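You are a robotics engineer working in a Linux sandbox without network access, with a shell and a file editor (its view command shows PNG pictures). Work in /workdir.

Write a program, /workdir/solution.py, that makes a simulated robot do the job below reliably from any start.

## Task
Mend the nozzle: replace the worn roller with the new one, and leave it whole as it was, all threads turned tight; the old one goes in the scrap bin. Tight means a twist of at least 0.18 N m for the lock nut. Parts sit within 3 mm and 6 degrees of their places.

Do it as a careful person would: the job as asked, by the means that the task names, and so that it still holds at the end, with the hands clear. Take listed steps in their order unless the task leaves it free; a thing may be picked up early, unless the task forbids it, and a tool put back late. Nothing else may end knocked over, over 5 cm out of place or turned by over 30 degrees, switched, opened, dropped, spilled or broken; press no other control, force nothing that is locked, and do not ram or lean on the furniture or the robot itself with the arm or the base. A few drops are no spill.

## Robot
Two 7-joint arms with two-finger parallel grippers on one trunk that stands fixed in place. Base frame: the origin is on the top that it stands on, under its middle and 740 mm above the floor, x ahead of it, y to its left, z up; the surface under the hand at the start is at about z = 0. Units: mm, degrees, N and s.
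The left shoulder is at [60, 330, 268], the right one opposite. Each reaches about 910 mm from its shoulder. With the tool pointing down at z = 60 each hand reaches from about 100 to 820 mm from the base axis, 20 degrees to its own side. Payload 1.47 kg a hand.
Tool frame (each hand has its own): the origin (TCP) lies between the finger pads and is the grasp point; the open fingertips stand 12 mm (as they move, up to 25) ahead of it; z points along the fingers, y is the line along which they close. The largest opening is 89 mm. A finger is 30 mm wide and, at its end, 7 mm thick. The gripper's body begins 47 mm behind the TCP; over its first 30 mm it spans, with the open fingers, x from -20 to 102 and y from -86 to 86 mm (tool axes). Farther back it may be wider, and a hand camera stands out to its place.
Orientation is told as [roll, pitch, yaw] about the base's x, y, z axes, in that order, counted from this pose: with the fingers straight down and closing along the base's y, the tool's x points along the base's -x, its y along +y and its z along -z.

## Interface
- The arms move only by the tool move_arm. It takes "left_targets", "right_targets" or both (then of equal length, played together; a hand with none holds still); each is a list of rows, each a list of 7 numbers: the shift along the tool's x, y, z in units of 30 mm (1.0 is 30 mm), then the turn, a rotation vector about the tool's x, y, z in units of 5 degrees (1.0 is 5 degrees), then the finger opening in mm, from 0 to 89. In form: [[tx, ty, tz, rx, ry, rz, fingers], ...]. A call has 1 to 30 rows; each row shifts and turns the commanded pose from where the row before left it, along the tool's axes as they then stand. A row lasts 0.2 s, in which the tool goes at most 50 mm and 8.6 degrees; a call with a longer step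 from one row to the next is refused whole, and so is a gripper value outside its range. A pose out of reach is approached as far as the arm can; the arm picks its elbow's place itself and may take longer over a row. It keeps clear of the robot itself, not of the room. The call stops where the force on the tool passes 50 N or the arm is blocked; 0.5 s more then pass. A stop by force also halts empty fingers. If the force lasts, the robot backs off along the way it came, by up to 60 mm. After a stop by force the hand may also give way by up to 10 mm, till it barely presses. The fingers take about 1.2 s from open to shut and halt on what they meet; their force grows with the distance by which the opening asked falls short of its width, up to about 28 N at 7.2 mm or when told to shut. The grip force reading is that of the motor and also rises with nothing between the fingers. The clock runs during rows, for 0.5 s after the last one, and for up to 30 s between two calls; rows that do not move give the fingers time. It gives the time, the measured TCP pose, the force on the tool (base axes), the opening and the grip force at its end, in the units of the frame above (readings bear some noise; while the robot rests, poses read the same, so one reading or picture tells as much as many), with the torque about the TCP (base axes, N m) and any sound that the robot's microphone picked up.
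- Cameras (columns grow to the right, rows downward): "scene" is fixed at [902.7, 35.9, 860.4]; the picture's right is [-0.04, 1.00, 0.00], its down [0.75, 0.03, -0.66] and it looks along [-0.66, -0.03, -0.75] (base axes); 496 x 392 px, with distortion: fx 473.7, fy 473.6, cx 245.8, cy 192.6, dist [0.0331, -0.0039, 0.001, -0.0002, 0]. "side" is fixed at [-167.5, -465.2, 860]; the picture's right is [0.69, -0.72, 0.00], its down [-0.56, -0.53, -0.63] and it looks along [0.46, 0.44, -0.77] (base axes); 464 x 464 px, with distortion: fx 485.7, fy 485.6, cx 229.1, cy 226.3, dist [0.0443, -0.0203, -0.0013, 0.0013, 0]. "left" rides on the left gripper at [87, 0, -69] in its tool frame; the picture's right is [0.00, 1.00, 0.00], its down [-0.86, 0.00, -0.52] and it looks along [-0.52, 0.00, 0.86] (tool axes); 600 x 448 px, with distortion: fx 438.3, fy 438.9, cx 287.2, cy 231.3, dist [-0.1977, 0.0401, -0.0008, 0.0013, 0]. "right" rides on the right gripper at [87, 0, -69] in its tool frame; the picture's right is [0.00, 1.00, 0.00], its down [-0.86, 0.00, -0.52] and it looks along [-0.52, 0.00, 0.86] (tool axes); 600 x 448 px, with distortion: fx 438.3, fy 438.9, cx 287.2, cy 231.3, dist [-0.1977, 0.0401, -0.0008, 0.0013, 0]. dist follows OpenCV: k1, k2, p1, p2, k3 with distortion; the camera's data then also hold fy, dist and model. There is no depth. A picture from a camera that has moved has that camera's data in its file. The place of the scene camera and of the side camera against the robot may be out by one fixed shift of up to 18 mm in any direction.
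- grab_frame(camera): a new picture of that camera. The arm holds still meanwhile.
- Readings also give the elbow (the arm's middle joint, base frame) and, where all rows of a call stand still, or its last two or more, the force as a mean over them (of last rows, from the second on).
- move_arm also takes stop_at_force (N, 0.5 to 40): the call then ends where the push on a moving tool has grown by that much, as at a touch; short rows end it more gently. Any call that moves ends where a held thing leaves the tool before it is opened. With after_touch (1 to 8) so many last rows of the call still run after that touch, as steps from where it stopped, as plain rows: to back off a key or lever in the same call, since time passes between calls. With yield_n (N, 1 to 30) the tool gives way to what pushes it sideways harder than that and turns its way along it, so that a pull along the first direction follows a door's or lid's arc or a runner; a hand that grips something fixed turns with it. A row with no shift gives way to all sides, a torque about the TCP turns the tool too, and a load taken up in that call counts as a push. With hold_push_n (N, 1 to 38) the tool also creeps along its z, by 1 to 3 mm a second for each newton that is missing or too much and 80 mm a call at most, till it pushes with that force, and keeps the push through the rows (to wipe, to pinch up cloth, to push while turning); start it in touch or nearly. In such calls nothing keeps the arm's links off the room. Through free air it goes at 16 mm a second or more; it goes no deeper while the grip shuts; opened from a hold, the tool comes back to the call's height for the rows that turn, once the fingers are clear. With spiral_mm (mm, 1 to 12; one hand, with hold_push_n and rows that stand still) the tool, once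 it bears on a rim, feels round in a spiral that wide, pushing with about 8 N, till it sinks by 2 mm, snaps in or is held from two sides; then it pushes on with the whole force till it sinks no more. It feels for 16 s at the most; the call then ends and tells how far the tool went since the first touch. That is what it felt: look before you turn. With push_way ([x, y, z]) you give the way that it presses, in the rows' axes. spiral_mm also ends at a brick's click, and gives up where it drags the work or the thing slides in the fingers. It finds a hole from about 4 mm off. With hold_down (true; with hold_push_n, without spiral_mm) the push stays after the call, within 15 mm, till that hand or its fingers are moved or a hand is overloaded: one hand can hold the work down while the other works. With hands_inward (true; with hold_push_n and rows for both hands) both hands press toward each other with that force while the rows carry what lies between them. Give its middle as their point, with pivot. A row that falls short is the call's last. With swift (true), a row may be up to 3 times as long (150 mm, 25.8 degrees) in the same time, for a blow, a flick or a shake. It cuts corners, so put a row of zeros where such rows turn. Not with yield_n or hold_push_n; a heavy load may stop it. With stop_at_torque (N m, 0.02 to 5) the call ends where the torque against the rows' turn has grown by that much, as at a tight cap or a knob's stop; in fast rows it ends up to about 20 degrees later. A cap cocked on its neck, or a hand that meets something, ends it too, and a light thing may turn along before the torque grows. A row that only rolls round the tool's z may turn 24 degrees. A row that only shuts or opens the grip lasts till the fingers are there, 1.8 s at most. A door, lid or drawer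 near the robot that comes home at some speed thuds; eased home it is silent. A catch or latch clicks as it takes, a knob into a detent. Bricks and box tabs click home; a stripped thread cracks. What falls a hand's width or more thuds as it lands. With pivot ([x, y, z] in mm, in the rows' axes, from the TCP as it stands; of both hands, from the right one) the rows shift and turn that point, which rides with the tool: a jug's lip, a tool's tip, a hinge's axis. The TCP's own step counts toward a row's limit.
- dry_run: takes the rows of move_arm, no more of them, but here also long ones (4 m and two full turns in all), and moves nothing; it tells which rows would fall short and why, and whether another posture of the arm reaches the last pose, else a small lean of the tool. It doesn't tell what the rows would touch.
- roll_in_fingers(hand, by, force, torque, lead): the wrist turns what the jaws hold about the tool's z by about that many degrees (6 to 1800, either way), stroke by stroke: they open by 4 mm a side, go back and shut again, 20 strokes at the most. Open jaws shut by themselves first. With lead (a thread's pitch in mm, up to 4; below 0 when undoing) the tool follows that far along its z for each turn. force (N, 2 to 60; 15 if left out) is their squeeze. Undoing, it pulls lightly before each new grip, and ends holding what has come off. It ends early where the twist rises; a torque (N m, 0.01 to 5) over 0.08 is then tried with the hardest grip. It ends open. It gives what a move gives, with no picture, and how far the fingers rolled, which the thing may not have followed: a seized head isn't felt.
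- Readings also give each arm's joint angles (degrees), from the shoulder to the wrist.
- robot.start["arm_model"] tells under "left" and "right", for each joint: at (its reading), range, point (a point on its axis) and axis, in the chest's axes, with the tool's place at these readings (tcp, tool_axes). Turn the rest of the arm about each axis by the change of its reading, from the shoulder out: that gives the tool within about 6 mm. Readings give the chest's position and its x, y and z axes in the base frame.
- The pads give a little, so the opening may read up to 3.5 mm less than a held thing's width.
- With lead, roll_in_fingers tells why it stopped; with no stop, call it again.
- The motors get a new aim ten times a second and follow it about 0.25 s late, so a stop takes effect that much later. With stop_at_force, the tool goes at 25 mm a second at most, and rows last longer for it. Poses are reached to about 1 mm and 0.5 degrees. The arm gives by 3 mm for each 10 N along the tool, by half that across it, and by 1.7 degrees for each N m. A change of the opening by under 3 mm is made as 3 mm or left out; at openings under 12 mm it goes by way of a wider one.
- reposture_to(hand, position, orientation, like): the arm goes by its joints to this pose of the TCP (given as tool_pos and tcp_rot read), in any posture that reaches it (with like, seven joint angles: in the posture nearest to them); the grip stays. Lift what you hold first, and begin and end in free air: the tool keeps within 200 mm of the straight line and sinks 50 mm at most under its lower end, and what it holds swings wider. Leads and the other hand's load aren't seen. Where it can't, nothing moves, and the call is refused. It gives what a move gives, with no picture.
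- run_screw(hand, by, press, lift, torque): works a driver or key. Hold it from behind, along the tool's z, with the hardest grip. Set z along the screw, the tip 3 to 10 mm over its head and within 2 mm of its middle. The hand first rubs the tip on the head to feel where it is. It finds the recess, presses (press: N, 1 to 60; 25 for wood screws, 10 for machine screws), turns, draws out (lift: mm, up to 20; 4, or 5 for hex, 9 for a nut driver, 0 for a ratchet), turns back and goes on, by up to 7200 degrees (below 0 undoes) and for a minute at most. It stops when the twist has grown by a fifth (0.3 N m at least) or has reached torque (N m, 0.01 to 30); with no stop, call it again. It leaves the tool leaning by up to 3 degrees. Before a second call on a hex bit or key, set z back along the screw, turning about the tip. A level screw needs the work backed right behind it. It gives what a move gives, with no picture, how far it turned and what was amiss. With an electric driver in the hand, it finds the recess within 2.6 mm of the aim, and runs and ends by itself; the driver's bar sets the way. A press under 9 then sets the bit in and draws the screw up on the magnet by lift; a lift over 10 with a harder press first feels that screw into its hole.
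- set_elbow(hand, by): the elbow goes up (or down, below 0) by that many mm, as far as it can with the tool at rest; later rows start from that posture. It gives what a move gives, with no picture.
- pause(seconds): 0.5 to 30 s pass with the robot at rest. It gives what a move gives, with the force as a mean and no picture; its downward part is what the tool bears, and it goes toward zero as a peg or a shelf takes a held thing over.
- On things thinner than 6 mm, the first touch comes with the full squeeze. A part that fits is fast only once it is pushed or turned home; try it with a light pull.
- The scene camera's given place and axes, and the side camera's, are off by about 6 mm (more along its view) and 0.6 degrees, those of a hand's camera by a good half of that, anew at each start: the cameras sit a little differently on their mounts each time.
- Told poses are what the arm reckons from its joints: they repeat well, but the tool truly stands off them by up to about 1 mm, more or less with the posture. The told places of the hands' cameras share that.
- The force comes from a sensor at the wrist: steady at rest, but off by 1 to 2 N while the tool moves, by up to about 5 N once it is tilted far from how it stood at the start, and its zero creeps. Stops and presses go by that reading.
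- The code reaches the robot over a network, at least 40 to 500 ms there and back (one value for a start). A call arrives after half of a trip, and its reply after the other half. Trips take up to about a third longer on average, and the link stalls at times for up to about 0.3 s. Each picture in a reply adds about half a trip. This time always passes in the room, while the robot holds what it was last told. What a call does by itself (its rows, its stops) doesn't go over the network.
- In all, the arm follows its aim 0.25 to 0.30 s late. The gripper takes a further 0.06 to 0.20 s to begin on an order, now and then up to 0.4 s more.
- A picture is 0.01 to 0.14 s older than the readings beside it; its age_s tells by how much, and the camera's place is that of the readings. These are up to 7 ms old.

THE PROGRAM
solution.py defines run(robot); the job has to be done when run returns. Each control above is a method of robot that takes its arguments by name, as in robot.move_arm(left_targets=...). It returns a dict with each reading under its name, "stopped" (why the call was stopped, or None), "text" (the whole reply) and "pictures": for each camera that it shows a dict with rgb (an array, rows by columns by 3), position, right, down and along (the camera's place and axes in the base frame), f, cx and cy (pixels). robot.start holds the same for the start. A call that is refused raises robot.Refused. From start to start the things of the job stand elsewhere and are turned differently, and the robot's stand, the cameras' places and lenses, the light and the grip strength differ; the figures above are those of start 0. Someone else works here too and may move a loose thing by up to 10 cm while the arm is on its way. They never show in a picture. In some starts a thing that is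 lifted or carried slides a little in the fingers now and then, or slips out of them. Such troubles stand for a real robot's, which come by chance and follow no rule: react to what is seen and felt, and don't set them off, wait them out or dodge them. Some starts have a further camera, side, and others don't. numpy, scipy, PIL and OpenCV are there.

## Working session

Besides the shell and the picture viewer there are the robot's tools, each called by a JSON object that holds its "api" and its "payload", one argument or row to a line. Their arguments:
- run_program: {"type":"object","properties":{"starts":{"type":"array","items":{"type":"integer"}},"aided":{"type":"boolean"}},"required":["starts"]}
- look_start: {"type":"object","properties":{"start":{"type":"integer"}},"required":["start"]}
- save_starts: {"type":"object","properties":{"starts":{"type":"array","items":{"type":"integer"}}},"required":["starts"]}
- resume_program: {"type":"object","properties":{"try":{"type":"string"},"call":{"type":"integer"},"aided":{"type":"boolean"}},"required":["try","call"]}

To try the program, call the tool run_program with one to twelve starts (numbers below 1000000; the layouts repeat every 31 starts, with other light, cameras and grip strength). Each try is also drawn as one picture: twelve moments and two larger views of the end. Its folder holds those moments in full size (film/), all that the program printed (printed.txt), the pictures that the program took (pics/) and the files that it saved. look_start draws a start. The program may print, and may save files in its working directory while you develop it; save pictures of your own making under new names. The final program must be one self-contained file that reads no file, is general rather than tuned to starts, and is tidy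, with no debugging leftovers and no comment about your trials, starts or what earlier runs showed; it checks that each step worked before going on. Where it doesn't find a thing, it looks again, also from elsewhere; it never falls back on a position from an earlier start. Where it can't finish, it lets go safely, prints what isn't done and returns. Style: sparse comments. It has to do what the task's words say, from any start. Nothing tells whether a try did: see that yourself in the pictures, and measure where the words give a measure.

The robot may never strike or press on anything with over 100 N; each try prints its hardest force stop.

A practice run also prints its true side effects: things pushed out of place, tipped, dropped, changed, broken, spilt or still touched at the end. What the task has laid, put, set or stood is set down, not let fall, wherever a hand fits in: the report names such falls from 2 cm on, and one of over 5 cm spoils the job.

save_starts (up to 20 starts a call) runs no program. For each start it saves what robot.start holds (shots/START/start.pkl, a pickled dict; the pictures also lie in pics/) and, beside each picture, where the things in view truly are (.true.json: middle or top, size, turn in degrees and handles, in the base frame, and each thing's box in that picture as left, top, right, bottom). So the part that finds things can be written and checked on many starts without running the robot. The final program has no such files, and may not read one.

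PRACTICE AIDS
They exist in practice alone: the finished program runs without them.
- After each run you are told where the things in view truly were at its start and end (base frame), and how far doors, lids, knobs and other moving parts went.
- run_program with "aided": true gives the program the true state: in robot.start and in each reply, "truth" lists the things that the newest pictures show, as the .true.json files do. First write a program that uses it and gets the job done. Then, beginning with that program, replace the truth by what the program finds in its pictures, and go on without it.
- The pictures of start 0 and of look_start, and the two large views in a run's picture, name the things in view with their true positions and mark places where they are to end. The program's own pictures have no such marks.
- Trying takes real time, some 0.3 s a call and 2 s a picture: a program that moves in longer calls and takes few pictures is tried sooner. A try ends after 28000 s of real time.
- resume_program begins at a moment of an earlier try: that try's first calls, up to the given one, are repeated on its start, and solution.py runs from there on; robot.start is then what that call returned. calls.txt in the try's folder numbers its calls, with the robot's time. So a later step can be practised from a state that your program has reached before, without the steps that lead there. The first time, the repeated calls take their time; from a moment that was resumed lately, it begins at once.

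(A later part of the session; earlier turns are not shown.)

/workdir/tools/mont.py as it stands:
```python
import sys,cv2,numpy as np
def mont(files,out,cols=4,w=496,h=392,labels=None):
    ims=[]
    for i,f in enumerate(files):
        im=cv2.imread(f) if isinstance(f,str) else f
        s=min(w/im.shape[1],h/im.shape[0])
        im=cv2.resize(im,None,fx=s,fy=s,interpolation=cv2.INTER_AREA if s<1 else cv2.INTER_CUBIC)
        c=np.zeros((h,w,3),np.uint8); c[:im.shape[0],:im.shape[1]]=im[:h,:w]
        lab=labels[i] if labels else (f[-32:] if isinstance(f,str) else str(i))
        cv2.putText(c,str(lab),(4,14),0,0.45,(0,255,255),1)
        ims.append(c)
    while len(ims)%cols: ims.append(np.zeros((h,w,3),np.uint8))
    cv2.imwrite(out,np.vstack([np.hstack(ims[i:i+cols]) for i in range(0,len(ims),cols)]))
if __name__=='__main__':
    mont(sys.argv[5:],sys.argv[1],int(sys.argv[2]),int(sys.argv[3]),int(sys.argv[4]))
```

```bash
cd /workdir; ls; ls src tools; cat src/motion.py
```

```text
pics
runs
shots
solution.py
src
start0
tools
view
src:
motion.py
parts.py
vision.py

tools:
base.py
cal0.npy
cam.py
dbg.py
lib.py
mont.py
summ.py
import math

import cv2
import numpy as np
from scipy.optimize import least_squares
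from scipy.spatial.transform import Rotation

DOWN = np.diag([-1.0, 1.0, -1.0, 1.0])
TIME_LIMIT = 300
SHOULDERS = {"left": (60, 330), "right": (60, -330)}


def pose(x=0.0, y=0.0, z=0.0, yaw=0.0, pitch=0.0, roll=0.0):
    frame = np.eye(4)
    frame[:3, :3] = Rotation.from_euler("xyz", [roll, pitch, yaw], degrees=True).as_matrix()
    frame[:3, 3] = x, y, z
    return frame


def inv(frame):
    return np.linalg.inv(frame)


def apply(frame, points):
    return np.asarray(points, float) @ frame[:3, :3].T + frame[:3, 3]


def heading(frame):
    return math.degrees(math.atan2(-frame[0, 1], frame[1, 1]))


def turn_of(frame):
    return Rotation.from_matrix(frame[:3, :3]).as_rotvec(degrees=True)


def step_pose(six):
    frame = np.eye(4)
    frame[:3, :3] = Rotation.from_rotvec(six[3:], degrees=True).as_matrix()
    frame[:3, 3] = six[:3]
    return frame


def raised(frame, by):
    return pose(z=by) @ frame


def at_height(frame, z):
    return raised(frame, z - frame[2, 3])


def wrapped(angle, period=360):
    return (angle + period / 2) % period - period / 2


class OutOfTime(Exception):
    pass


class Arm:
    """One arm; `aim` tracks the commanded tool pose that the rows are relative to."""

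    def __init__(self, robot, name):
        self.robot, self.name = robot, name
        self.reply = robot.start
        self.deadline = robot.start["t"] + TIME_LIMIT
        self.aim = self.tool
        self.opening = 0.0 if self.read("grasp_force") > 5 else min(self.width, 89.0)

    def read(self, key):
        return self.reply[f"{self.name}_{key}"]

    @property
    def tool(self):
        roll, pitch, yaw = self.read("tcp_rot")
        return pose(*self.read("tool_pos"), yaw, pitch, roll) @ DOWN

    @property
    def width(self):
        return self.read("grip_width")

    @property
    def force(self):
        return np.array(self.reply.get(f"{self.name}_mean force", self.read("ft_force")), float)

    def wrist_turn(self, frame):
        """Heading counted from the wrist's end stop, and the bearing of that stop."""
        x, y = SHOULDERS[self.name]
        stop = math.degrees(math.atan2(frame[1, 3] - y, frame[0, 3] - x))
        return (heading(frame) - stop) % 360, stop

    def path(self, goal, step, turn):
        """Poses from the aim to the goal, turning the way round that the wrist allows."""
        start = self.aim
        joint = self.read("joint angles")[6]
        wound = (180 + joint if self.name == "left" else 180 - joint) + self.wrist_turn(start)[1]
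        yaw0 = wound + wrapped(heading(start) - wound)
        yaw1 = sum(self.wrist_turn(goal))
        shift = goal[:3, 3] - start[:3, 3]
        if abs(wrapped(yaw1 - yaw0)) < 5 and np.linalg.norm(shift[:2]) < 50:
            yaw1 = yaw0 + wrapped(yaw1 - yaw0)
        lean0 = pose(yaw=-yaw0) @ start
        lean = turn_of(inv(lean0) @ pose(yaw=-yaw1) @ goal)
        count = max(1, math.ceil(np.linalg.norm(shift) / step),
                    math.ceil((abs(yaw1 - yaw0) + np.linalg.norm(lean)) / turn))
        frames = [start]
        for share in np.arange(1, count + 1) / count:
            frame = pose(yaw=yaw0 + share * (yaw1 - yaw0)) @ lean0 @ step_pose([0, 0, 0, *(share * lean)])
            frame[:3, 3] = start[:3, 3] + share * shift
            frames.append(frame)
        return frames

    def play(self, rows, **options):
        """Runs rows of (mm, degrees, opening); true if they were stopped or fell short."""
        if self.reply["t"] > self.deadline:
            raise OutOfTime
        scaled = [[float(v) for v in np.divide(row, [30, 30, 30, 5, 5, 5, 1])] for row in rows]
        self.reply = self.robot.move_arm(**{f"{self.name}_targets": scaled}, **options)
        self.opening = rows[-1][6]
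        pivot = pose(*options.get("pivot", (0, 0, 0)))
        before = self.aim
        for row in rows:
            self.aim = self.aim @ pivot @ step_pose(row[:6]) @ inv(pivot)
        miss = inv(self.aim) @ self.tool
        miss = np.r_[miss[:3, 3], turn_of(miss)]
        short = np.linalg.norm(miss[:3]) > 6 or np.linalg.norm(miss[3:]) > 4
        if self.reply["stopped"] or "hold_push_n" in options or short:
            self.aim = self.tool
        elif np.linalg.norm(self.force) < 4:
            far = np.linalg.norm(self.aim[:3, 3] - before[:3, 3]) > 60 or np.linalg.norm(miss[:3]) > 1.5
            self.aim = self.aim @ step_pose(miss * (0.7 if far else 0.25))
        return bool(self.reply["stopped"]) or (short and "hold_push_n" not in options)

    def move(self, *goals, opening=None, step=45.0, turn=8.0, rest=0, **options):
        opening = self.opening if opening is None else opening
        for goal in goals:
            frames = self.path(goal, step, turn)
            steps = [inv(a) @ b for a, b in zip(frames, frames[1:])]
            rows = [[*s[:3, 3], *turn_of(s), opening] for s in steps] + [[0] * 6 + [opening]] * rest
            for first in range(0, len(rows), 30):
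                if self.play(rows[first:first + 30], **options):
                    return True
        return False

    def fingers(self, opening):
        self.play([[0] * 6 + [opening]] * 3)
        return self.width
```

```bash
cd /workdir; cat src/vision.py; cat src/parts.py; cat tools/dbg.py; cat tools/lib.py
```

```text
# ---------------------------------------------------------------- pictures

LIGHT = np.array([1, 1, 1]) / 3
RED = np.array([1, -1, 0])
BLUE = np.array([-1, 0, 1])
CAMERA_IN_TOOL = np.array([87.0, 0.0, -69.0])
CAMERA_LEAN = 31.1


class Eye:
    """A hand camera with its own white balance and its measured offset on the mount."""

    def __init__(self):
        self.mount = np.eye(4)
        self.gain = None


class View:
    def __init__(self, picture, eye):
        self.eye = eye
        left, _, right = np.linalg.svd(np.array([picture[k] for k in ("right", "down", "along")], float).T)
        self.told = np.eye(4)
        self.told[:3, :3], self.told[:3, 3] = left @ right, picture["position"]
        self.lens = np.array([[picture["f"], 0, picture["cx"]], [0, picture["fy"], picture["cy"]], [0, 0, 1]])
        self.dist = np.array(picture["dist"], float)
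        rgb = cv2.GaussianBlur(np.asarray(picture["rgb"], np.float32), (0, 0), 0.8)
        if eye.gain is None:
            lit = rgb[(rgb.min(2) > 45) & (rgb.max(2) < 240)]
            eye.gain = 1 / np.median(lit / lit.mean(1, keepdims=True), axis=0)
        self.rgb = rgb * eye.gain

    @property
    def frame(self):
        return self.told @ self.eye.mount

    @property
    def tool(self):
        """The tool pose that goes with this picture."""
        return self.told @ inv(pose(*CAMERA_IN_TOOL, pitch=-CAMERA_LEAN) @ pose(yaw=90))

    def project(self, points):
        local = apply(inv(self.frame), points)
        depth = np.maximum(local[:, 2], 1.0)
        x, y = np.clip(local[:, 0] / depth, -1.3, 1.3), np.clip(local[:, 1] / depth, -1.3, 1.3)
        k1, k2, p1, p2, k3 = self.dist
        r = x * x + y * y
        radial = 1 + r * (k1 + r * (k2 + r * k3))
        bent = np.c_[x * radial + 2 * p1 * x * y + p2 * (r + 2 * x * x),
                     y * radial + p1 * (r + 2 * y * y) + 2 * p2 * x * y]
        return bent * np.diag(self.lens)[:2] + self.lens[:2, 2]

    def inside(self, pixels, margin=2):
        return ((pixels >= margin) & (pixels < np.array(self.rgb.shape[1::-1]) - 1 - margin)).all(-1)

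    def rays(self, pixels):
        flat = cv2.undistortPointsIter(np.asarray(pixels, float).reshape(-1, 1, 2), self.lens, self.dist,
                                       None, None, (cv2.TERM_CRITERIA_COUNT, 20, 0)).reshape(-1, 2)
        return np.c_[flat, np.ones(len(flat))] @ self.frame[:3, :3].T

    def onto(self, pixels, z):
        rays, origin = self.rays(pixels), self.frame[:3, 3]
        return origin + rays * ((z - origin[2]) / np.minimum(rays[:, 2], -0.05))[:, None]

    def mask(self, colour):
        r, g, b = np.moveaxis(self.rgb / (self.rgb.sum(2, keepdims=True) + 30), 2, 0)
        if colour == "red":
            return (r - g > 0.17) & (g - b < 0.07)
        if colour == "blue":
            return (b - r > 0.16) & (b - g > 0.06)
        if colour == "yellow":
            return (g - b > 0.16) & (g > 0.66 * r)
        return (r - g > 0.15) & (g - b > 0.09)

    def blobs(self, mask, z):
        """Outlines laid onto a height, as (middle, heading of the length, length, width, pixels)."""
        found = []
        for contour in cv2.findContours(mask.astype(np.uint8), cv2.RETR_EXTERNAL, cv2.CHAIN_APPROX_NONE)[0]:
            if len(contour) >= 20:
                pixels = contour.reshape(-1, 2)
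                middle, size, angle = cv2.minAreaRect(self.onto(pixels, z)[:, :2].astype(np.float32))
                found.append((np.array([*middle, z]), angle - 90 * (size[0] > size[1]), max(size), min(size), pixels))
        return found


# ---------------------------------------------------------------- edge models
# An edge sample is a point, its tangent, a point within the shape and the colour that is stronger within.

def line(start, end, within, colour, spacing=4.0):
    start, end = np.array(start, float), np.array(end, float)
    length = np.linalg.norm(end - start)
    count = max(2, round(length / spacing))
    points = start + np.outer((np.arange(count) + 1) / (count + 1), end - start)
    return np.c_[points, np.tile(np.r_[(end - start) / length, within, colour], (count, 1))]


def rectangle(x0, x1, y0, y1, z, colour):
    corners = [(x0, y0, z), (x1, y0, z), (x1, y1, z), (x0, y1, z)]
    within = np.mean(corners, axis=0)
    return np.vstack([line(corners[i - 1], corners[i], within, colour, 4.0 if i % 2 == 0 else 2.0) for i in range(4)])


def arc(middle, radius, within, colour, facing=0.0, half=math.pi, count=24):
    angles = facing + half * np.linspace(-1, 1, count + 2)[1:-1]
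    out = np.c_[np.cos(angles), np.sin(angles), np.zeros(count)]
    return np.c_[middle + radius * out, -out[:, 1], out[:, 0], out[:, 2], np.tile(np.r_[within, colour], (count, 1))]


def cylinder(camera, radius, half, colour, spacing=4.0):
    """The outline of a cylinder along z, as seen from the camera."""
    facing = math.atan2(camera[1], camera[0])
    seen = math.acos(min(radius / max(math.hypot(*camera[:2]), 1e-6), 1.0))
    edges = []
    for end in (-1, 1):
        middle = np.array([0, 0, end * half])
        if end * camera[2] > half:
            edges.append(arc(middle, radius, middle, colour, facing + math.pi, math.pi - seen))
        elif seen:
            edges.append(arc(middle, radius, (0, 0, 0), colour, facing, seen, 16))
        if seen:
            x, y = radius * math.cos(facing + end * seen), radius * math.sin(facing + end * seen)
            edges.append(line((x, y, -half), (x, y, half), (0, 0, 0), colour, spacing))
    return np.vstack(edges)


def match(view, place, edges, reach):
    """Seeks each sample's edge across its direction. Gives points, normals, offsets and the count in view."""
    points = apply(place, edges[:, :3])
    pixels = view.project(points)
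    keep = view.inside(pixels, 4)
    if not keep.any():
        return np.zeros((0, 3)), np.zeros((0, 2)), np.zeros(0), 0
    edges, points, pixels = edges[keep], points[keep], pixels[keep]
    along = view.project(apply(place, edges[:, :3] + 0.2 * edges[:, 3:6])) - pixels
    normals = along[:, ::-1] * [1, -1] / (np.linalg.norm(along, axis=1, keepdims=True) + 1e-9)
    normals *= np.sign(((pixels - view.project(apply(place, edges[:, 6:9]))) * normals).sum(1))[:, None]
    steps = np.arange(-reach - 2, reach + 3)
    probes = (pixels[:, None] + steps[None, :, None] * normals[:, None]).astype(np.float32)
    colours = cv2.remap(view.rgb, probes[..., 0], probes[..., 1], cv2.INTER_LINEAR, borderMode=cv2.BORDER_REPLICATE)
    profile = (colours * edges[:, None, 9:]).sum(2)
    fall = (profile[:, :-2] - profile[:, 2:]) / 2
    before, here, after = fall[:, :-2], fall[:, 1:-1], fall[:, 2:]
    peaks = np.where((here >= before) & (here >= after), here, 0)
    best = np.argmax(peaks * np.exp(-0.5 * (steps[2:-2] / reach) ** 2), axis=1)
    before, here, after, peak = (a[np.arange(len(best)), best] for a in (before, here, after, peaks))
    offsets = best - reach + 0.5 * (after - before) / np.maximum(2 * here - before - after, 1e-6)
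    good = peak > 4.0
    return points[good], normals[good], ((pixels * normals).sum(1) + offsets)[good], len(points)


def fit(views, shape, place, slack, reaches=(10, 6, 3, 2), calibrate=False):
    """Moves a shape (and with calibrate the camera's mount) onto its edges in the views.

    slack is the expected error of the place along and about its own axes. Gives the place and the
    share of samples in view that found their edge.
    """
    start, eye = place, views[0].eye
    slack = np.r_[slack, [6, 6, 12, 1, 1, 1] if calibrate else []]
    change, score = np.zeros(len(slack)), 0.0
    mount = eye.mount

    def misses(change, matches):
        if calibrate:
            eye.mount = mount @ step_pose(change[6:])
        moved = start @ step_pose(change[:6]) @ inv(place)
        return np.concatenate([(view.project(apply(moved, points)) * normals).sum(1) - offsets
                               for view, (points, normals, offsets, _) in zip(views, matches)])

    for reach in reaches:
        matches = [match(v, place, shape(apply(inv(place), v.frame[:3, 3])), reach) for v in views]
        if sum(len(m[0]) for m in matches) < 12:
            return place, 0.0
        for _ in range(4):
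            miss = misses(change, matches)
            slopes = np.array([misses(change + 0.01 * unit, matches) - miss for unit in np.eye(len(slack))]).T / 0.01
            weights = 0.25 / (1 + (miss / (0.25 * reach)) ** 2)
            change = change - np.linalg.solve(slopes.T @ (slopes * weights[:, None]) + np.diag(slack ** -2.0),
                                              slopes.T @ (miss * weights) + change / slack ** 2)
        score = (np.abs(misses(change, matches)) < 1.5).sum() / sum(m[3] for m in matches)
        place = start @ step_pose(change[:6])
    return place, score


# ---------------------------------------------------------------- the parts
# Nozzle and plate share a frame: origin on the table under the tab, x toward the neck, y along the roller.

STUD_Y, SHELF_Z, PLATE_Z, RIM_Z = 76.0, 37.0, 55.0, 52.0
NUT_RADIUS, NUT_HALF = 12.5, 8.8
SEAT = pose(-68.0, 0, 36.0)
DRUM_RADIUS, DRUM_HALF, ROLLER_HALF = 18.0, 101.0, 115.5
ALONG_Y = pose(roll=-90)
FLAT, FREE = (3, 3, 0.01, 0.01, 0.01, 2), (8, 8, 8, 6, 6, 6)

PLATE_EDGES = np.vstack([rectangle(-42, -31, 30, 95, 55.3, RED), rectangle(-42, -31, -95, -30, 55.3, RED),
                         rectangle(-88, -48, -102, 102, PLATE_Z, -LIGHT)])


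def plate_shape(camera):
    return PLATE_EDGES


def nut_shape(camera):
    edges = [cylinder(camera, NUT_RADIUS, NUT_HALF, BLUE, 3.0)]
    if abs(camera[2]) > 0.35 * np.linalg.norm(camera):
        face = np.array([0, 0, math.copysign(NUT_HALF, camera[2])])
        edges.append(arc(face, 3.1, face, -BLUE))
    return np.vstack(edges)


def drum_shape(camera, radius=DRUM_RADIUS, colour=BLUE):
    edges = cylinder(apply(inv(ALONG_Y), camera), radius, DRUM_HALF, colour)
    edges[:, :9] = apply(ALONG_Y, edges[:, :9].reshape(-1, 3)).reshape(-1, 9)
    return edges

import pickle
def show(a,tag=''):
    L=a.reply;n=a.name
    j=lambda v:' '.join('%g'%round(float(x),2) for x in v)
    print(tag,n[0],L['t'],'| c',j(np.round(a.aim[:3,3],1)),'| p',j(L[n+'_tool_pos']),'| r',j(L[n+'_tcp_rot']),'| F',j(a.force),'| T',j(L[n+'_torque']),'| w',L[n+'_grip_width'],'|',(L['stopped'] or '')[:110].replace('stopped in ','').replace('the force on the tool ',''))
def extra(a):
    print('   >>',[l for l in a.reply['text'].split('\n') if not l.startswith(('left','right','chest','t:'))])
def snap(a,name):
    r=a.robot.grab_frame(camera=a.name);pic=dict(r['pictures'][a.name]);pic['truth']=r.get('truth');pic['w']=a.width
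    pickle.dump(pic,open(name+'.pkl','wb'));cv2.imwrite(name+'.png',pic['rgb'][...,::-1])
def look(a,target,dist,yaw=0,pitch=0,name=None):
    T=pose(0,0,0,yaw,pitch)@DOWN
    T[:3,3]=np.array(target,float)-T[:3,:3]@(np.array([-.517,0,.856])*dist+[87,0,-69])
    a.move(T);snap(a,name)
def truth(robot,names=None,cam='scene',quiet=False):
    T=robot.grab_frame(camera=cam)['truth']
    T=T['things'] if isinstance(T,dict) else T
    for t in T:
        if not quiet and 'centre' in t and (names is None or t['name'] in names): print('    truth',t['name'],t['centre'],t['yaw'],t['tilt'],t['foot_top_z'])
    return T
def tp(*a,**k): return pose(*a,**k)@DOWN
import pickle,sys,os,glob,json
for f in ['motion','vision','parts']: exec(open('/workdir/src/%s.py'%f).read())
np.set_printoptions(precision=2,suppress=True,linewidth=160)
def loadp(f):
    if f.endswith('.pkl'): return pickle.load(open(f,'rb'))
    p=json.load(open(f[:-4]+'.json'));p['rgb']=cv2.imread(f)[...,::-1].copy();return p
def V(f,eye): 
    p=loadp(f);v=View(p,eye);v.pic=p;return v
def six(T): return np.r_[T[:3,3],Rotation.from_matrix(T[:3,:3]).as_euler('xyz',degrees=True)]
def tr(v,name): return [t for t in v.pic['truth'] if t['name']==name and 'centre' in t]
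def draw(v,items,s=1.5,gam=1):
    im=cv2.resize(np.clip(v.rgb[...,::-1],0,255).astype(np.uint8),None,fx=s,fy=s,interpolation=cv2.INTER_CUBIC)
    for place,shape in items:
        e=shape(apply(inv(place),v.frame[:3,3]))
        for u in v.project(apply(place,e[:,:3])):
            cv2.circle(im,tuple(np.round(((u+.5)*s-.5)*16).astype(int).tolist()),16,(0,255,0),-1,cv2.LINE_AA,4)
    return im
sys.path.insert(0,'/workdir/tools')
from mont import mont
STARTS=[1,3,8,9,13,17,26,28,2,5,23,7]
```

```bash
cd /workdir; ls runs; ls runs/019_start1; ls shots | head -40; cat tools/mont.py; cat /tmp/r.py; nproc; free -g
```

```text
003_start0
004_start0
005_start0
006_start0
007_start0
008_start0
009_start0
010_start0
011_start0
012_start0
013_start0
013_start1
014_start0
015_start0
016_start0
017_start0
018_start0
019_start1
019_start13
019_start17
019_start2
019_start23
019_start26
019_start28
019_start3
019_start5
019_start7
019_start8
019_start9
bin.pkl
bin.png
call0.pkl
call0.png
call1.pkl
call1.png
call2.pkl
call2.png
call3.pkl
call3.png
calls.txt
calr0.pkl
calr0.png
calr1.pkl
calr1.png
calr2.pkl
calr2.png
calr3.pkl
calr3.png
film
film.png
nut0.pkl
nut0.png
park.pkl
park.png
pics
printed.txt
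ro0.pkl
ro0.png
ro1.pkl
ro1.png
solution.py
sv-330.pkl
sv-330.png
sv0.pkl
sv0.png
sv330.pkl
sv330.png
0
1
10
11
12
13
14
15
16
17
18
19
2
20
21
22
23
24
25
26
27
28
29
3
30
4
5
6
7
8
9
import sys,cv2,numpy as np
def mont(files,out,cols=4,w=496,h=392,labels=None):
    ims=[]
    for i,f in enumerate(files):
        im=cv2.imread(f) if isinstance(f,str) else f
        s=min(w/im.shape[1],h/im.shape[0])
        im=cv2.resize(im,None,fx=s,fy=s,interpolation=cv2.INTER_AREA if s<1 else cv2.INTER_CUBIC)
        c=np.zeros((h,w,3),np.uint8); c[:im.shape[0],:im.shape[1]]=im[:h,:w]
        lab=labels[i] if labels else (f[-32:] if isinstance(f,str) else str(i))
        cv2.putText(c,str(lab),(4,14),0,0.45,(0,255,255),1)
        ims.append(c)
    while len(ims)%cols: ims.append(np.zeros((h,w,3),np.uint8))
    cv2.imwrite(out,np.vstack([np.hstack(ims[i:i+cols]) for i in range(0,len(ims),cols)]))
if __name__=='__main__':
    mont(sys.argv[5:],sys.argv[1],int(sys.argv[2]),int(sys.argv[3]),int(sys.argv[4]))
def run(robot):
    L=Arm(robot,'left');R=Arm(robot,'right');T={}
    def note(a,name):
        for t in pickle.load(open(name+'.pkl','rb'))['truth']:
            if 'centre' in t: T[t['name']]=t
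    def go(a,*g,**k):
        if a.move(*g,**k): show(a,'SHORT');extra(a)
    for a,y in ((R,-330),(L,330)):
        go(a,at_height(a.aim,398),tp(365,y,398,180,9));snap(a,'sv%d'%y);note(a,'sv%d'%y)
    go(L,tp(365,0,398,180,9));snap(L,'sv0');note(L,'sv0')
    y0=T['sole plate']['centre'][1]
    for a in (L,R):
        az=a.wrist_turn(pose(315,y0))[1]
        order=(90,180,270) if a is R else (270,180,90)
        for i,ph in enumerate(order):
            go(a,tp(315,y0,200,az+ph));snap(a,'cal%s%d'%(a.name[0],i))
        go(a,tp(330,y0,135,az+order[-1]));snap(a,'cal%s3'%a.name[0])
        if a is L:
            go(a,tp(352,y0+71,105,90));snap(a,'nut0')
            go(a,tp(352,y0+71,200,90));look(a,[150,y0,0],360,90,24,'park')
            look(a,[265,y0+325+0,70],330,180,22,'bin');go(a,tp(300,480,350,180))
    c=T['new roller']['centre'];yaw=T['new roller']['yaw']
    go(R,at_height(R.aim,200))
    az=R.wrist_turn(pose(*c))[1]
    def best(y): return az+180+wrapped(y-az-180,180)
    look(R,c,240,best(yaw+90),10,'ro0')
    go(R,tp(c[0],c[1],c[2]+85,best(yaw)));snap(R,'ro1');show(R,'end')
2
               total        used        free      shared  buff/cache   available
Mem:               3           0           3           0           0           3
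Swap:              0           0           0
```

View /workdir/start0/pics/000_scene.png

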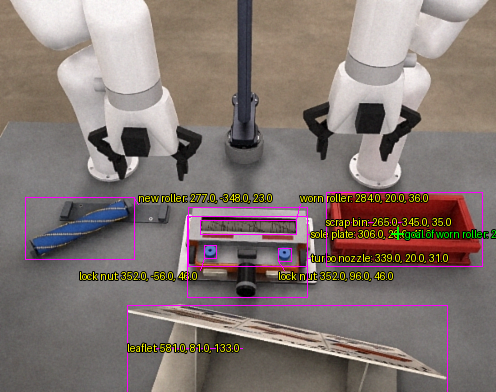

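```bash
cd /workdir; python3 tools/mont.py view/a.png 4 450 336 $(for s in 1 3 26; do for n in sv330 sv0 sv-330 park; do echo runs/019_start$s/$n.png; done; done); ls runs/011_start0 runs/016_start0 runs/017_start0 runs/018_start0 | tr '\n' ' '; cat runs/017_start0/solution.py | sed -n '/^def run/,$p'
```

```text
runs/011_start0: b0.pkl b0.png calls.txt e0.pkl e0.png e1.pkl e1.png e2.pkl e2.png e3.pkl e3.png e4.pkl e4.png film film.png in0.pkl in0.png in1.pkl in1.png in2.pkl in2.png in3.pkl in3.png pics plate0.pkl plate0.png printed.txt r0.pkl r0.png r1.pkl r1.png solution.py tab0.pkl tab0.png tab1.pkl tab1.png tab1a.pkl tab1a.png tab2.pkl tab2.png tab3.pkl tab3.png  runs/016_start0: calls.txt film film.png h0.pkl h0.png p0.pkl p0.png p1.pkl p1.png p2.pkl p2.png p3.pkl p3.png p4.pkl p4.png pics pl0.pkl pl0.png pl1.pkl pl1.png printed.txt q0.pkl q0.png q1.pkl q1.png s0.pkl s0.png s1.pkl s1.png solution.py  runs/017_start0: calls.txt film film.png p0.pkl p0.png p1.pkl p1.png p2.pkl p2.png p3.pkl p3.png p4.pkl p4.png pics pl0.pkl pl0.png printed.txt q0.pkl q0.png q1.pkl q1.png s1.pkl s1.png solution.py  runs/018_start0: calls.txt film film.png n0.pkl n0.png n1.pkl n1.png n2.pkl n2.png n3.pkl n3.png n4.pkl n4.png pics printed.txt solution.py def run(robot):
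    L=Arm(robot,'left');R=Arm(robot,'right')
    L.move(raised(L.aim,60),tp(300,400,300,90));show(L,'away')
    
    roller=pose(277,-348,23,124+90,0,0)
    roller=roller@pose(roll=0)
    grip=pose(z=15,yaw=90)@DOWN
    R.move(raised(roller@grip,80),opening=60);R.move(roller@grip,stop_at_force=5);show(R,'at');R.fingers(0);show(R,'grip')
    R.move(raised(R.aim,70),step=15);truth(robot,['new roller'])
    seat=pose(283.2,19.3,36,180)
    def hold(dy,depth,tilt): return seat@pose(0,115.5+dy,16)@pose(roll=-tilt)@pose(0,-115.5,15-depth)@grip
    assert not R.move(hold(-3.5,-30,5),hold(-3.5,-7,5),step=25)
    R.move(hold(-3.5,8,5),stop_at_force=5);show(R,'lowend');truth(robot,['new roller'])
    R.move(hold(6,8,5),step=1,stop_at_force=8);show(R,'slide');truth(robot,['new roller','turbo nozzle'])
    dy=(inv(seat)@R.aim@inv(grip)@pose(0,115.5,-7))[1,3]-115.5;print('dy',dy)
    dy+=0.6
    R.move(hold(dy,8,5));show(R,'press');R.move(hold(dy,8,0),turn=1,step=3,stop_at_force=8,rest=2);show(R,'level');truth(robot,['new roller','turbo nozzle'])
    R.move(hold(dy-1,13.5,0),step=3,stop_at_force=12,rest=2);show(R,'down');truth(robot,['new roller'])
    R.fingers(46);truth(robot,['new roller','turbo nozzle']);R.move(raised(R.aim,80))
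    look(R,[284,20,45],260,yaw=180,name='s1')
    R.move(tp(330,-330,250,-90))
    look(L,[160,20,10],260,yaw=90,name='pl0')
    T=[t for t in truth(robot,['sole plate'],'left') if t['name']=='sole plate'][0]
    x,y=T['centre'][0]+46,T['centre'][1]
    L.move(tp(x,y,90,90),opening=26);L.move(tp(x,y,50,90));L.move(tp(x,y,38.5,90),stop_at_force=5);show(L,'tab');L.fingers(0);show(L,'c')
    L.fingers(18);show(L,'o');L.move(at_height(L.aim,28),stop_at_force=5);show(L,'deep');L.fingers(0);show(L,'c');snap(L,'p0')
    L.move(at_height(L.aim,110),step=15);snap(L,'p1');truth(robot,['sole plate'])
    N=[t for t in truth(robot,['turbo nozzle'],'scene') if t['name']=='turbo nozzle'][0];ny=N['centre'][1]
    L.move(tp(351.5,ny,110,90));snap(L,'p2');truth(robot,['sole plate','turbo nozzle'])
    L.move(tp(351.5,ny,83,90),step=15);snap(L,'p3');show(L,'hover');truth(robot,['sole plate'])
    L.move(tp(351.5,ny,55,90),step=3,stop_at_force=4);show(L,'set');truth(robot,['sole plate','turbo nozzle']);snap(L,'p4')
    L.fingers(18);L.move(raised(L.aim,60));truth(robot,['sole plate','turbo nozzle'])
    look(L,[320,20,45],260,yaw=180,name='q0');look(L,[352,96,45],170,yaw=90,name='q1')
```

View /workdir/view/a.png

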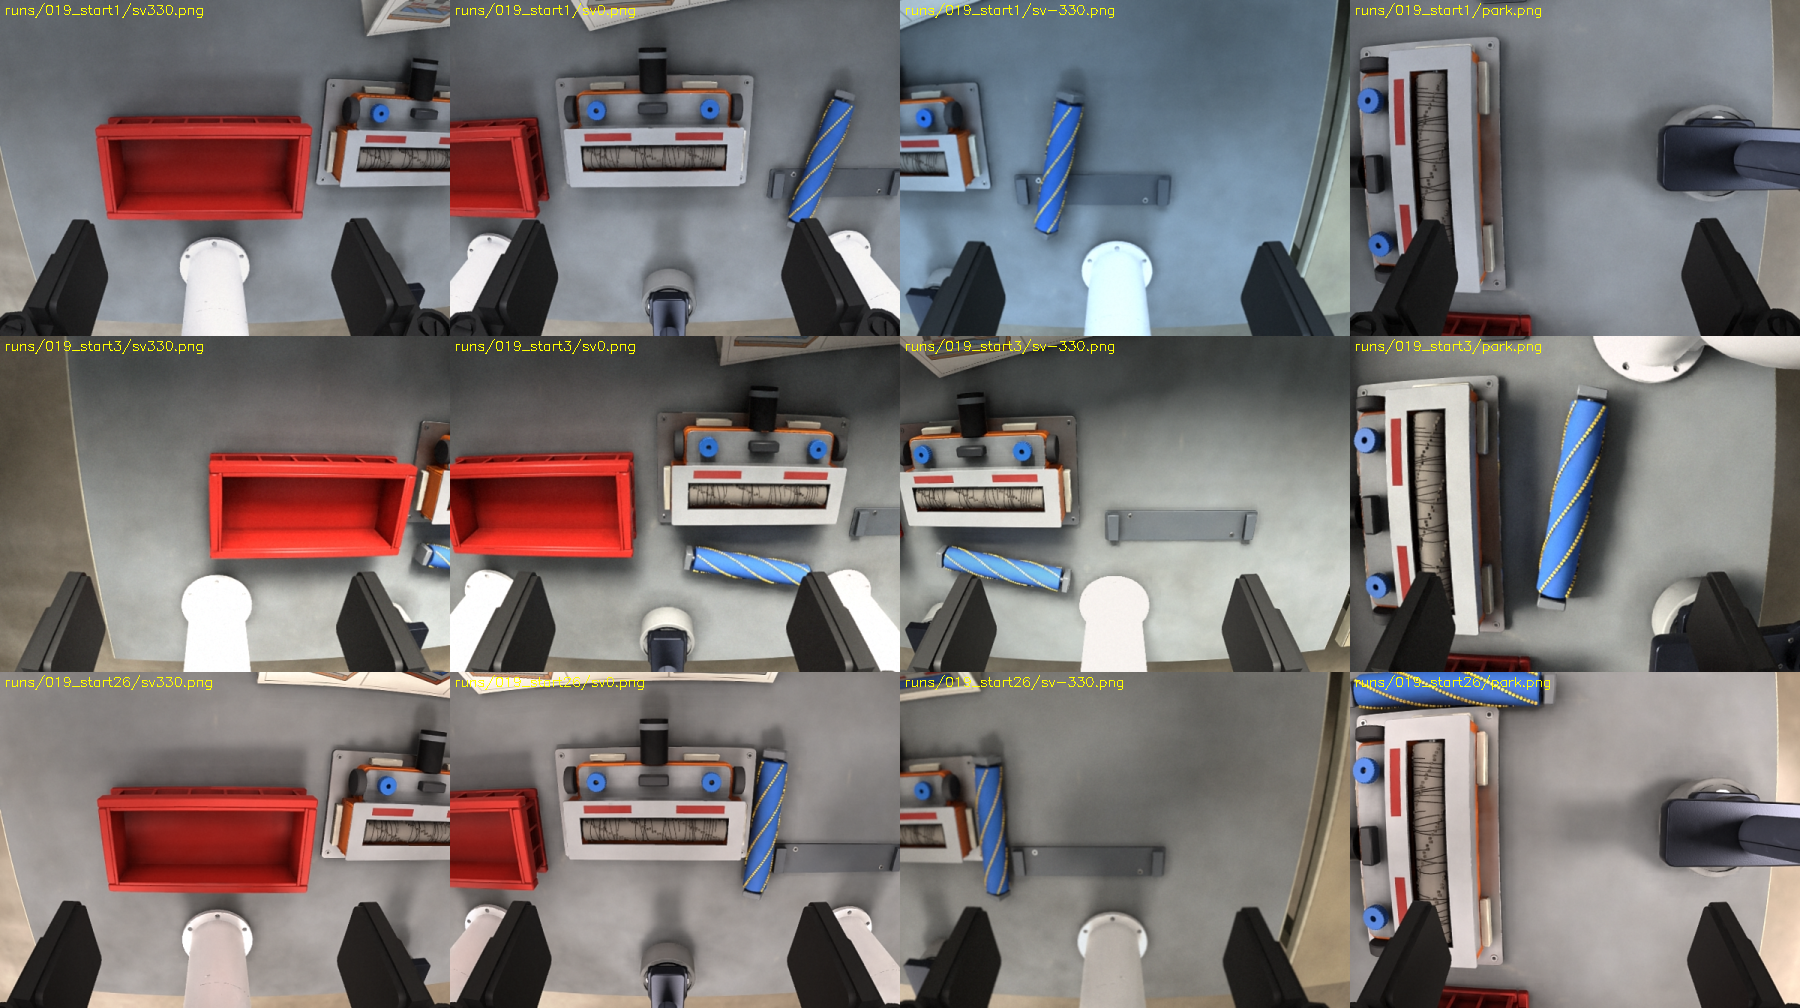

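```bash
cd /workdir; python3 tools/mont.py view/a.png 4 450 336 runs/017_start0/{pl0,p0,p1,p3,q0,s1}.png runs/011_start0/{in0,in2,e0,e2,r0,b0}.png runs/018_start0/n{0,1,2,3}.png; cat runs/017_start0/printed.txt | cut -c1-200
```

```text
away l 282.3 | c 300 400.1 299.1 | p 300 400.2 298.7 | r 0.1 0.2 89.9 | F -0.5 0.2 -0.1 | T -0.05 -0.06 0 | w 45.6 | 
at r 288.5 | c 276.7 -348.1 38.2 | p 276.5 -348.1 38.3 | r 0.1 0 -56 | F 0.3 0.2 0.4 | T -0.01 0.05 0.02 | w 59.8 | 
grip r 290.3 | c 276.5 -348 38.2 | p 276.1 -347.9 38.3 | r -0.1 0.2 -56 | F 0.37 0.05 0.84 | T -0.1 0.02 0.02 | w 39.4 | 
    truth new roller [277.0, -349.0, 92.0] 124.0 2 [69.0, 115.0]
lowend r 299.2 | c 283.2 20.4 83.8 | p 283.1 20.4 83.2 | r -0.1 4.8 -90.2 | F 0.8 -0.2 -0.9 | T 0.02 0.02 0.07 | w 39.4 | 
    truth new roller [283.0, 22.0, 68.0] 90.0 6 [35.0, 100.0]
slide r 302.1 | c 283.2 10.9 84 | p 283.1 15.5 85.6 | r 0.1 5.5 -90.1 | F -1.4 7.2 -1.3 | T 0.23 0.12 -0.08 | w 39.4 | 
    truth new roller [283.0, 17.0, 70.0] 90.0 7 [36.0, 104.0]
    truth turbo nozzle [338.0, 19.0, 31.0] -90.0 0 [8.0, 53.0]
dy 6.0
press r 303.2 | c 283.2 10.3 84 | p 283.1 15.3 86.1 | r 0.2 5.8 -90 | F -1.8 9 -1.1 | T 0.28 0.08 -0.07 | w 39.4 | 
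level r 305.2 | c 283.2 12.7 74 | p 283.1 17.9 76.4 | r 0.3 0.7 -89.9 | F -0.72 8.92 -0.42 | T 0.1 0.07 -0.11 | w 39.4 | 
    truth new roller [283.0, 18.0, 61.0] 90.0 2 [37.0, 85.0]
    truth turbo nozzle [338.0, 19.0, 31.0] -90.0 0 [8.0, 53.0]
down r 306.9 | c 283.2 13.7 68.5 | p 283.6 18.2 71 | r 0.3 0.3 -89.9 | F 0.17 7 0.87 | T -0.12 0.03 -0.04 | w 39.4 | 
    truth new roller [284.0, 18.0, 55.0] 90.0 2 [32.0, 78.0]
    truth new roller [283.0, 19.0, 36.0] 90.0 0 [16.0, 56.0]
    truth turbo nozzle [338.0, 19.0, 31.0] -90.0 0 [8.0, 53.0]
    truth sole plate [153.0, 18.0, 11.0] -90.0 0 [0.0, 21.0]
tab l 323.2 | c 199 18 38.6 | p 199.1 17.8 38.7 | r -0.4 0.1 90.1 | F 0 0 0 | T -0.01 0 0 | w 25.5 | 
c l 325.1 | c 199.1 17.9 38.6 | p 199.3 17.9 38.8 | r 0 0.1 90.1 | F 0.09 0.04 0.47 | T -0.21 -0.07 0 | w 13.9 | 
o l 326.5 | c 199.1 17.9 38.7 | p 199.3 17.9 38.8 | r 0.1 0.1 90.1 | F -0.16 0.16 0.11 | T -0.04 -0.01 0 | w 18.4 | 
deep l 327.6 | c 199.2 18 28.1 | p 199.5 18.2 28.2 | r 0.1 0.1 90.1 | F -0.5 1 1.7 | T 0.02 -0.04 0.01 | w 18.4 | 
c l 329.8 | c 199.3 18 28.1 | p 199.5 18.2 28.2 | r 0 0 90.1 | F -0.35 0.06 0.8 | T -0.34 -0.04 -0.04 | w 13.9 | 
    truth sole plate [152.0, 18.0, 92.0] -90.0 0 [82.0, 103.0]
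    truth turbo nozzle [338.0, 19.0, 31.0] -90.0 0 [8.0, 53.0]
    truth sole plate [304.0, 19.0, 92.0] -90.0 0 [82.0, 103.0]
    truth turbo nozzle [338.0, 19.0, 31.0] -90.0 0 [8.0, 53.0]
hover l 335.5 | c 351.5 18.9 83.2 | p 351.5 18.6 83.6 | r 0 0.1 90.2 | F -0.2 0.4 -1 | T -0.06 -0.05 0 | w 13.9 | 
    truth sole plate [304.0, 19.0, 66.0] -90.0 0 [55.0, 76.0]
set l 338.5 | c 351.9 18.5 62.4 | p 351.9 18.5 62.4 | r 0 0 90.1 | F -0.7 0.4 1 | T 0.17 -0.06 0.02 | w 13.9 | row 10 (left hand): changed by as much as was asked; the commanded pose now l
    truth sole plate [305.0, 18.0, 45.0] -90.0 0 [34.0, 55.0]
    truth turbo nozzle [338.0, 19.0, 31.0] -90.0 0 [8.0, 53.0]
    truth sole plate [306.0, 19.0, 45.0] -90.0 0 [34.0, 55.0]
    truth turbo nozzle [339.0, 19.0, 31.0] -90.0 0 [8.0, 53.0]
```

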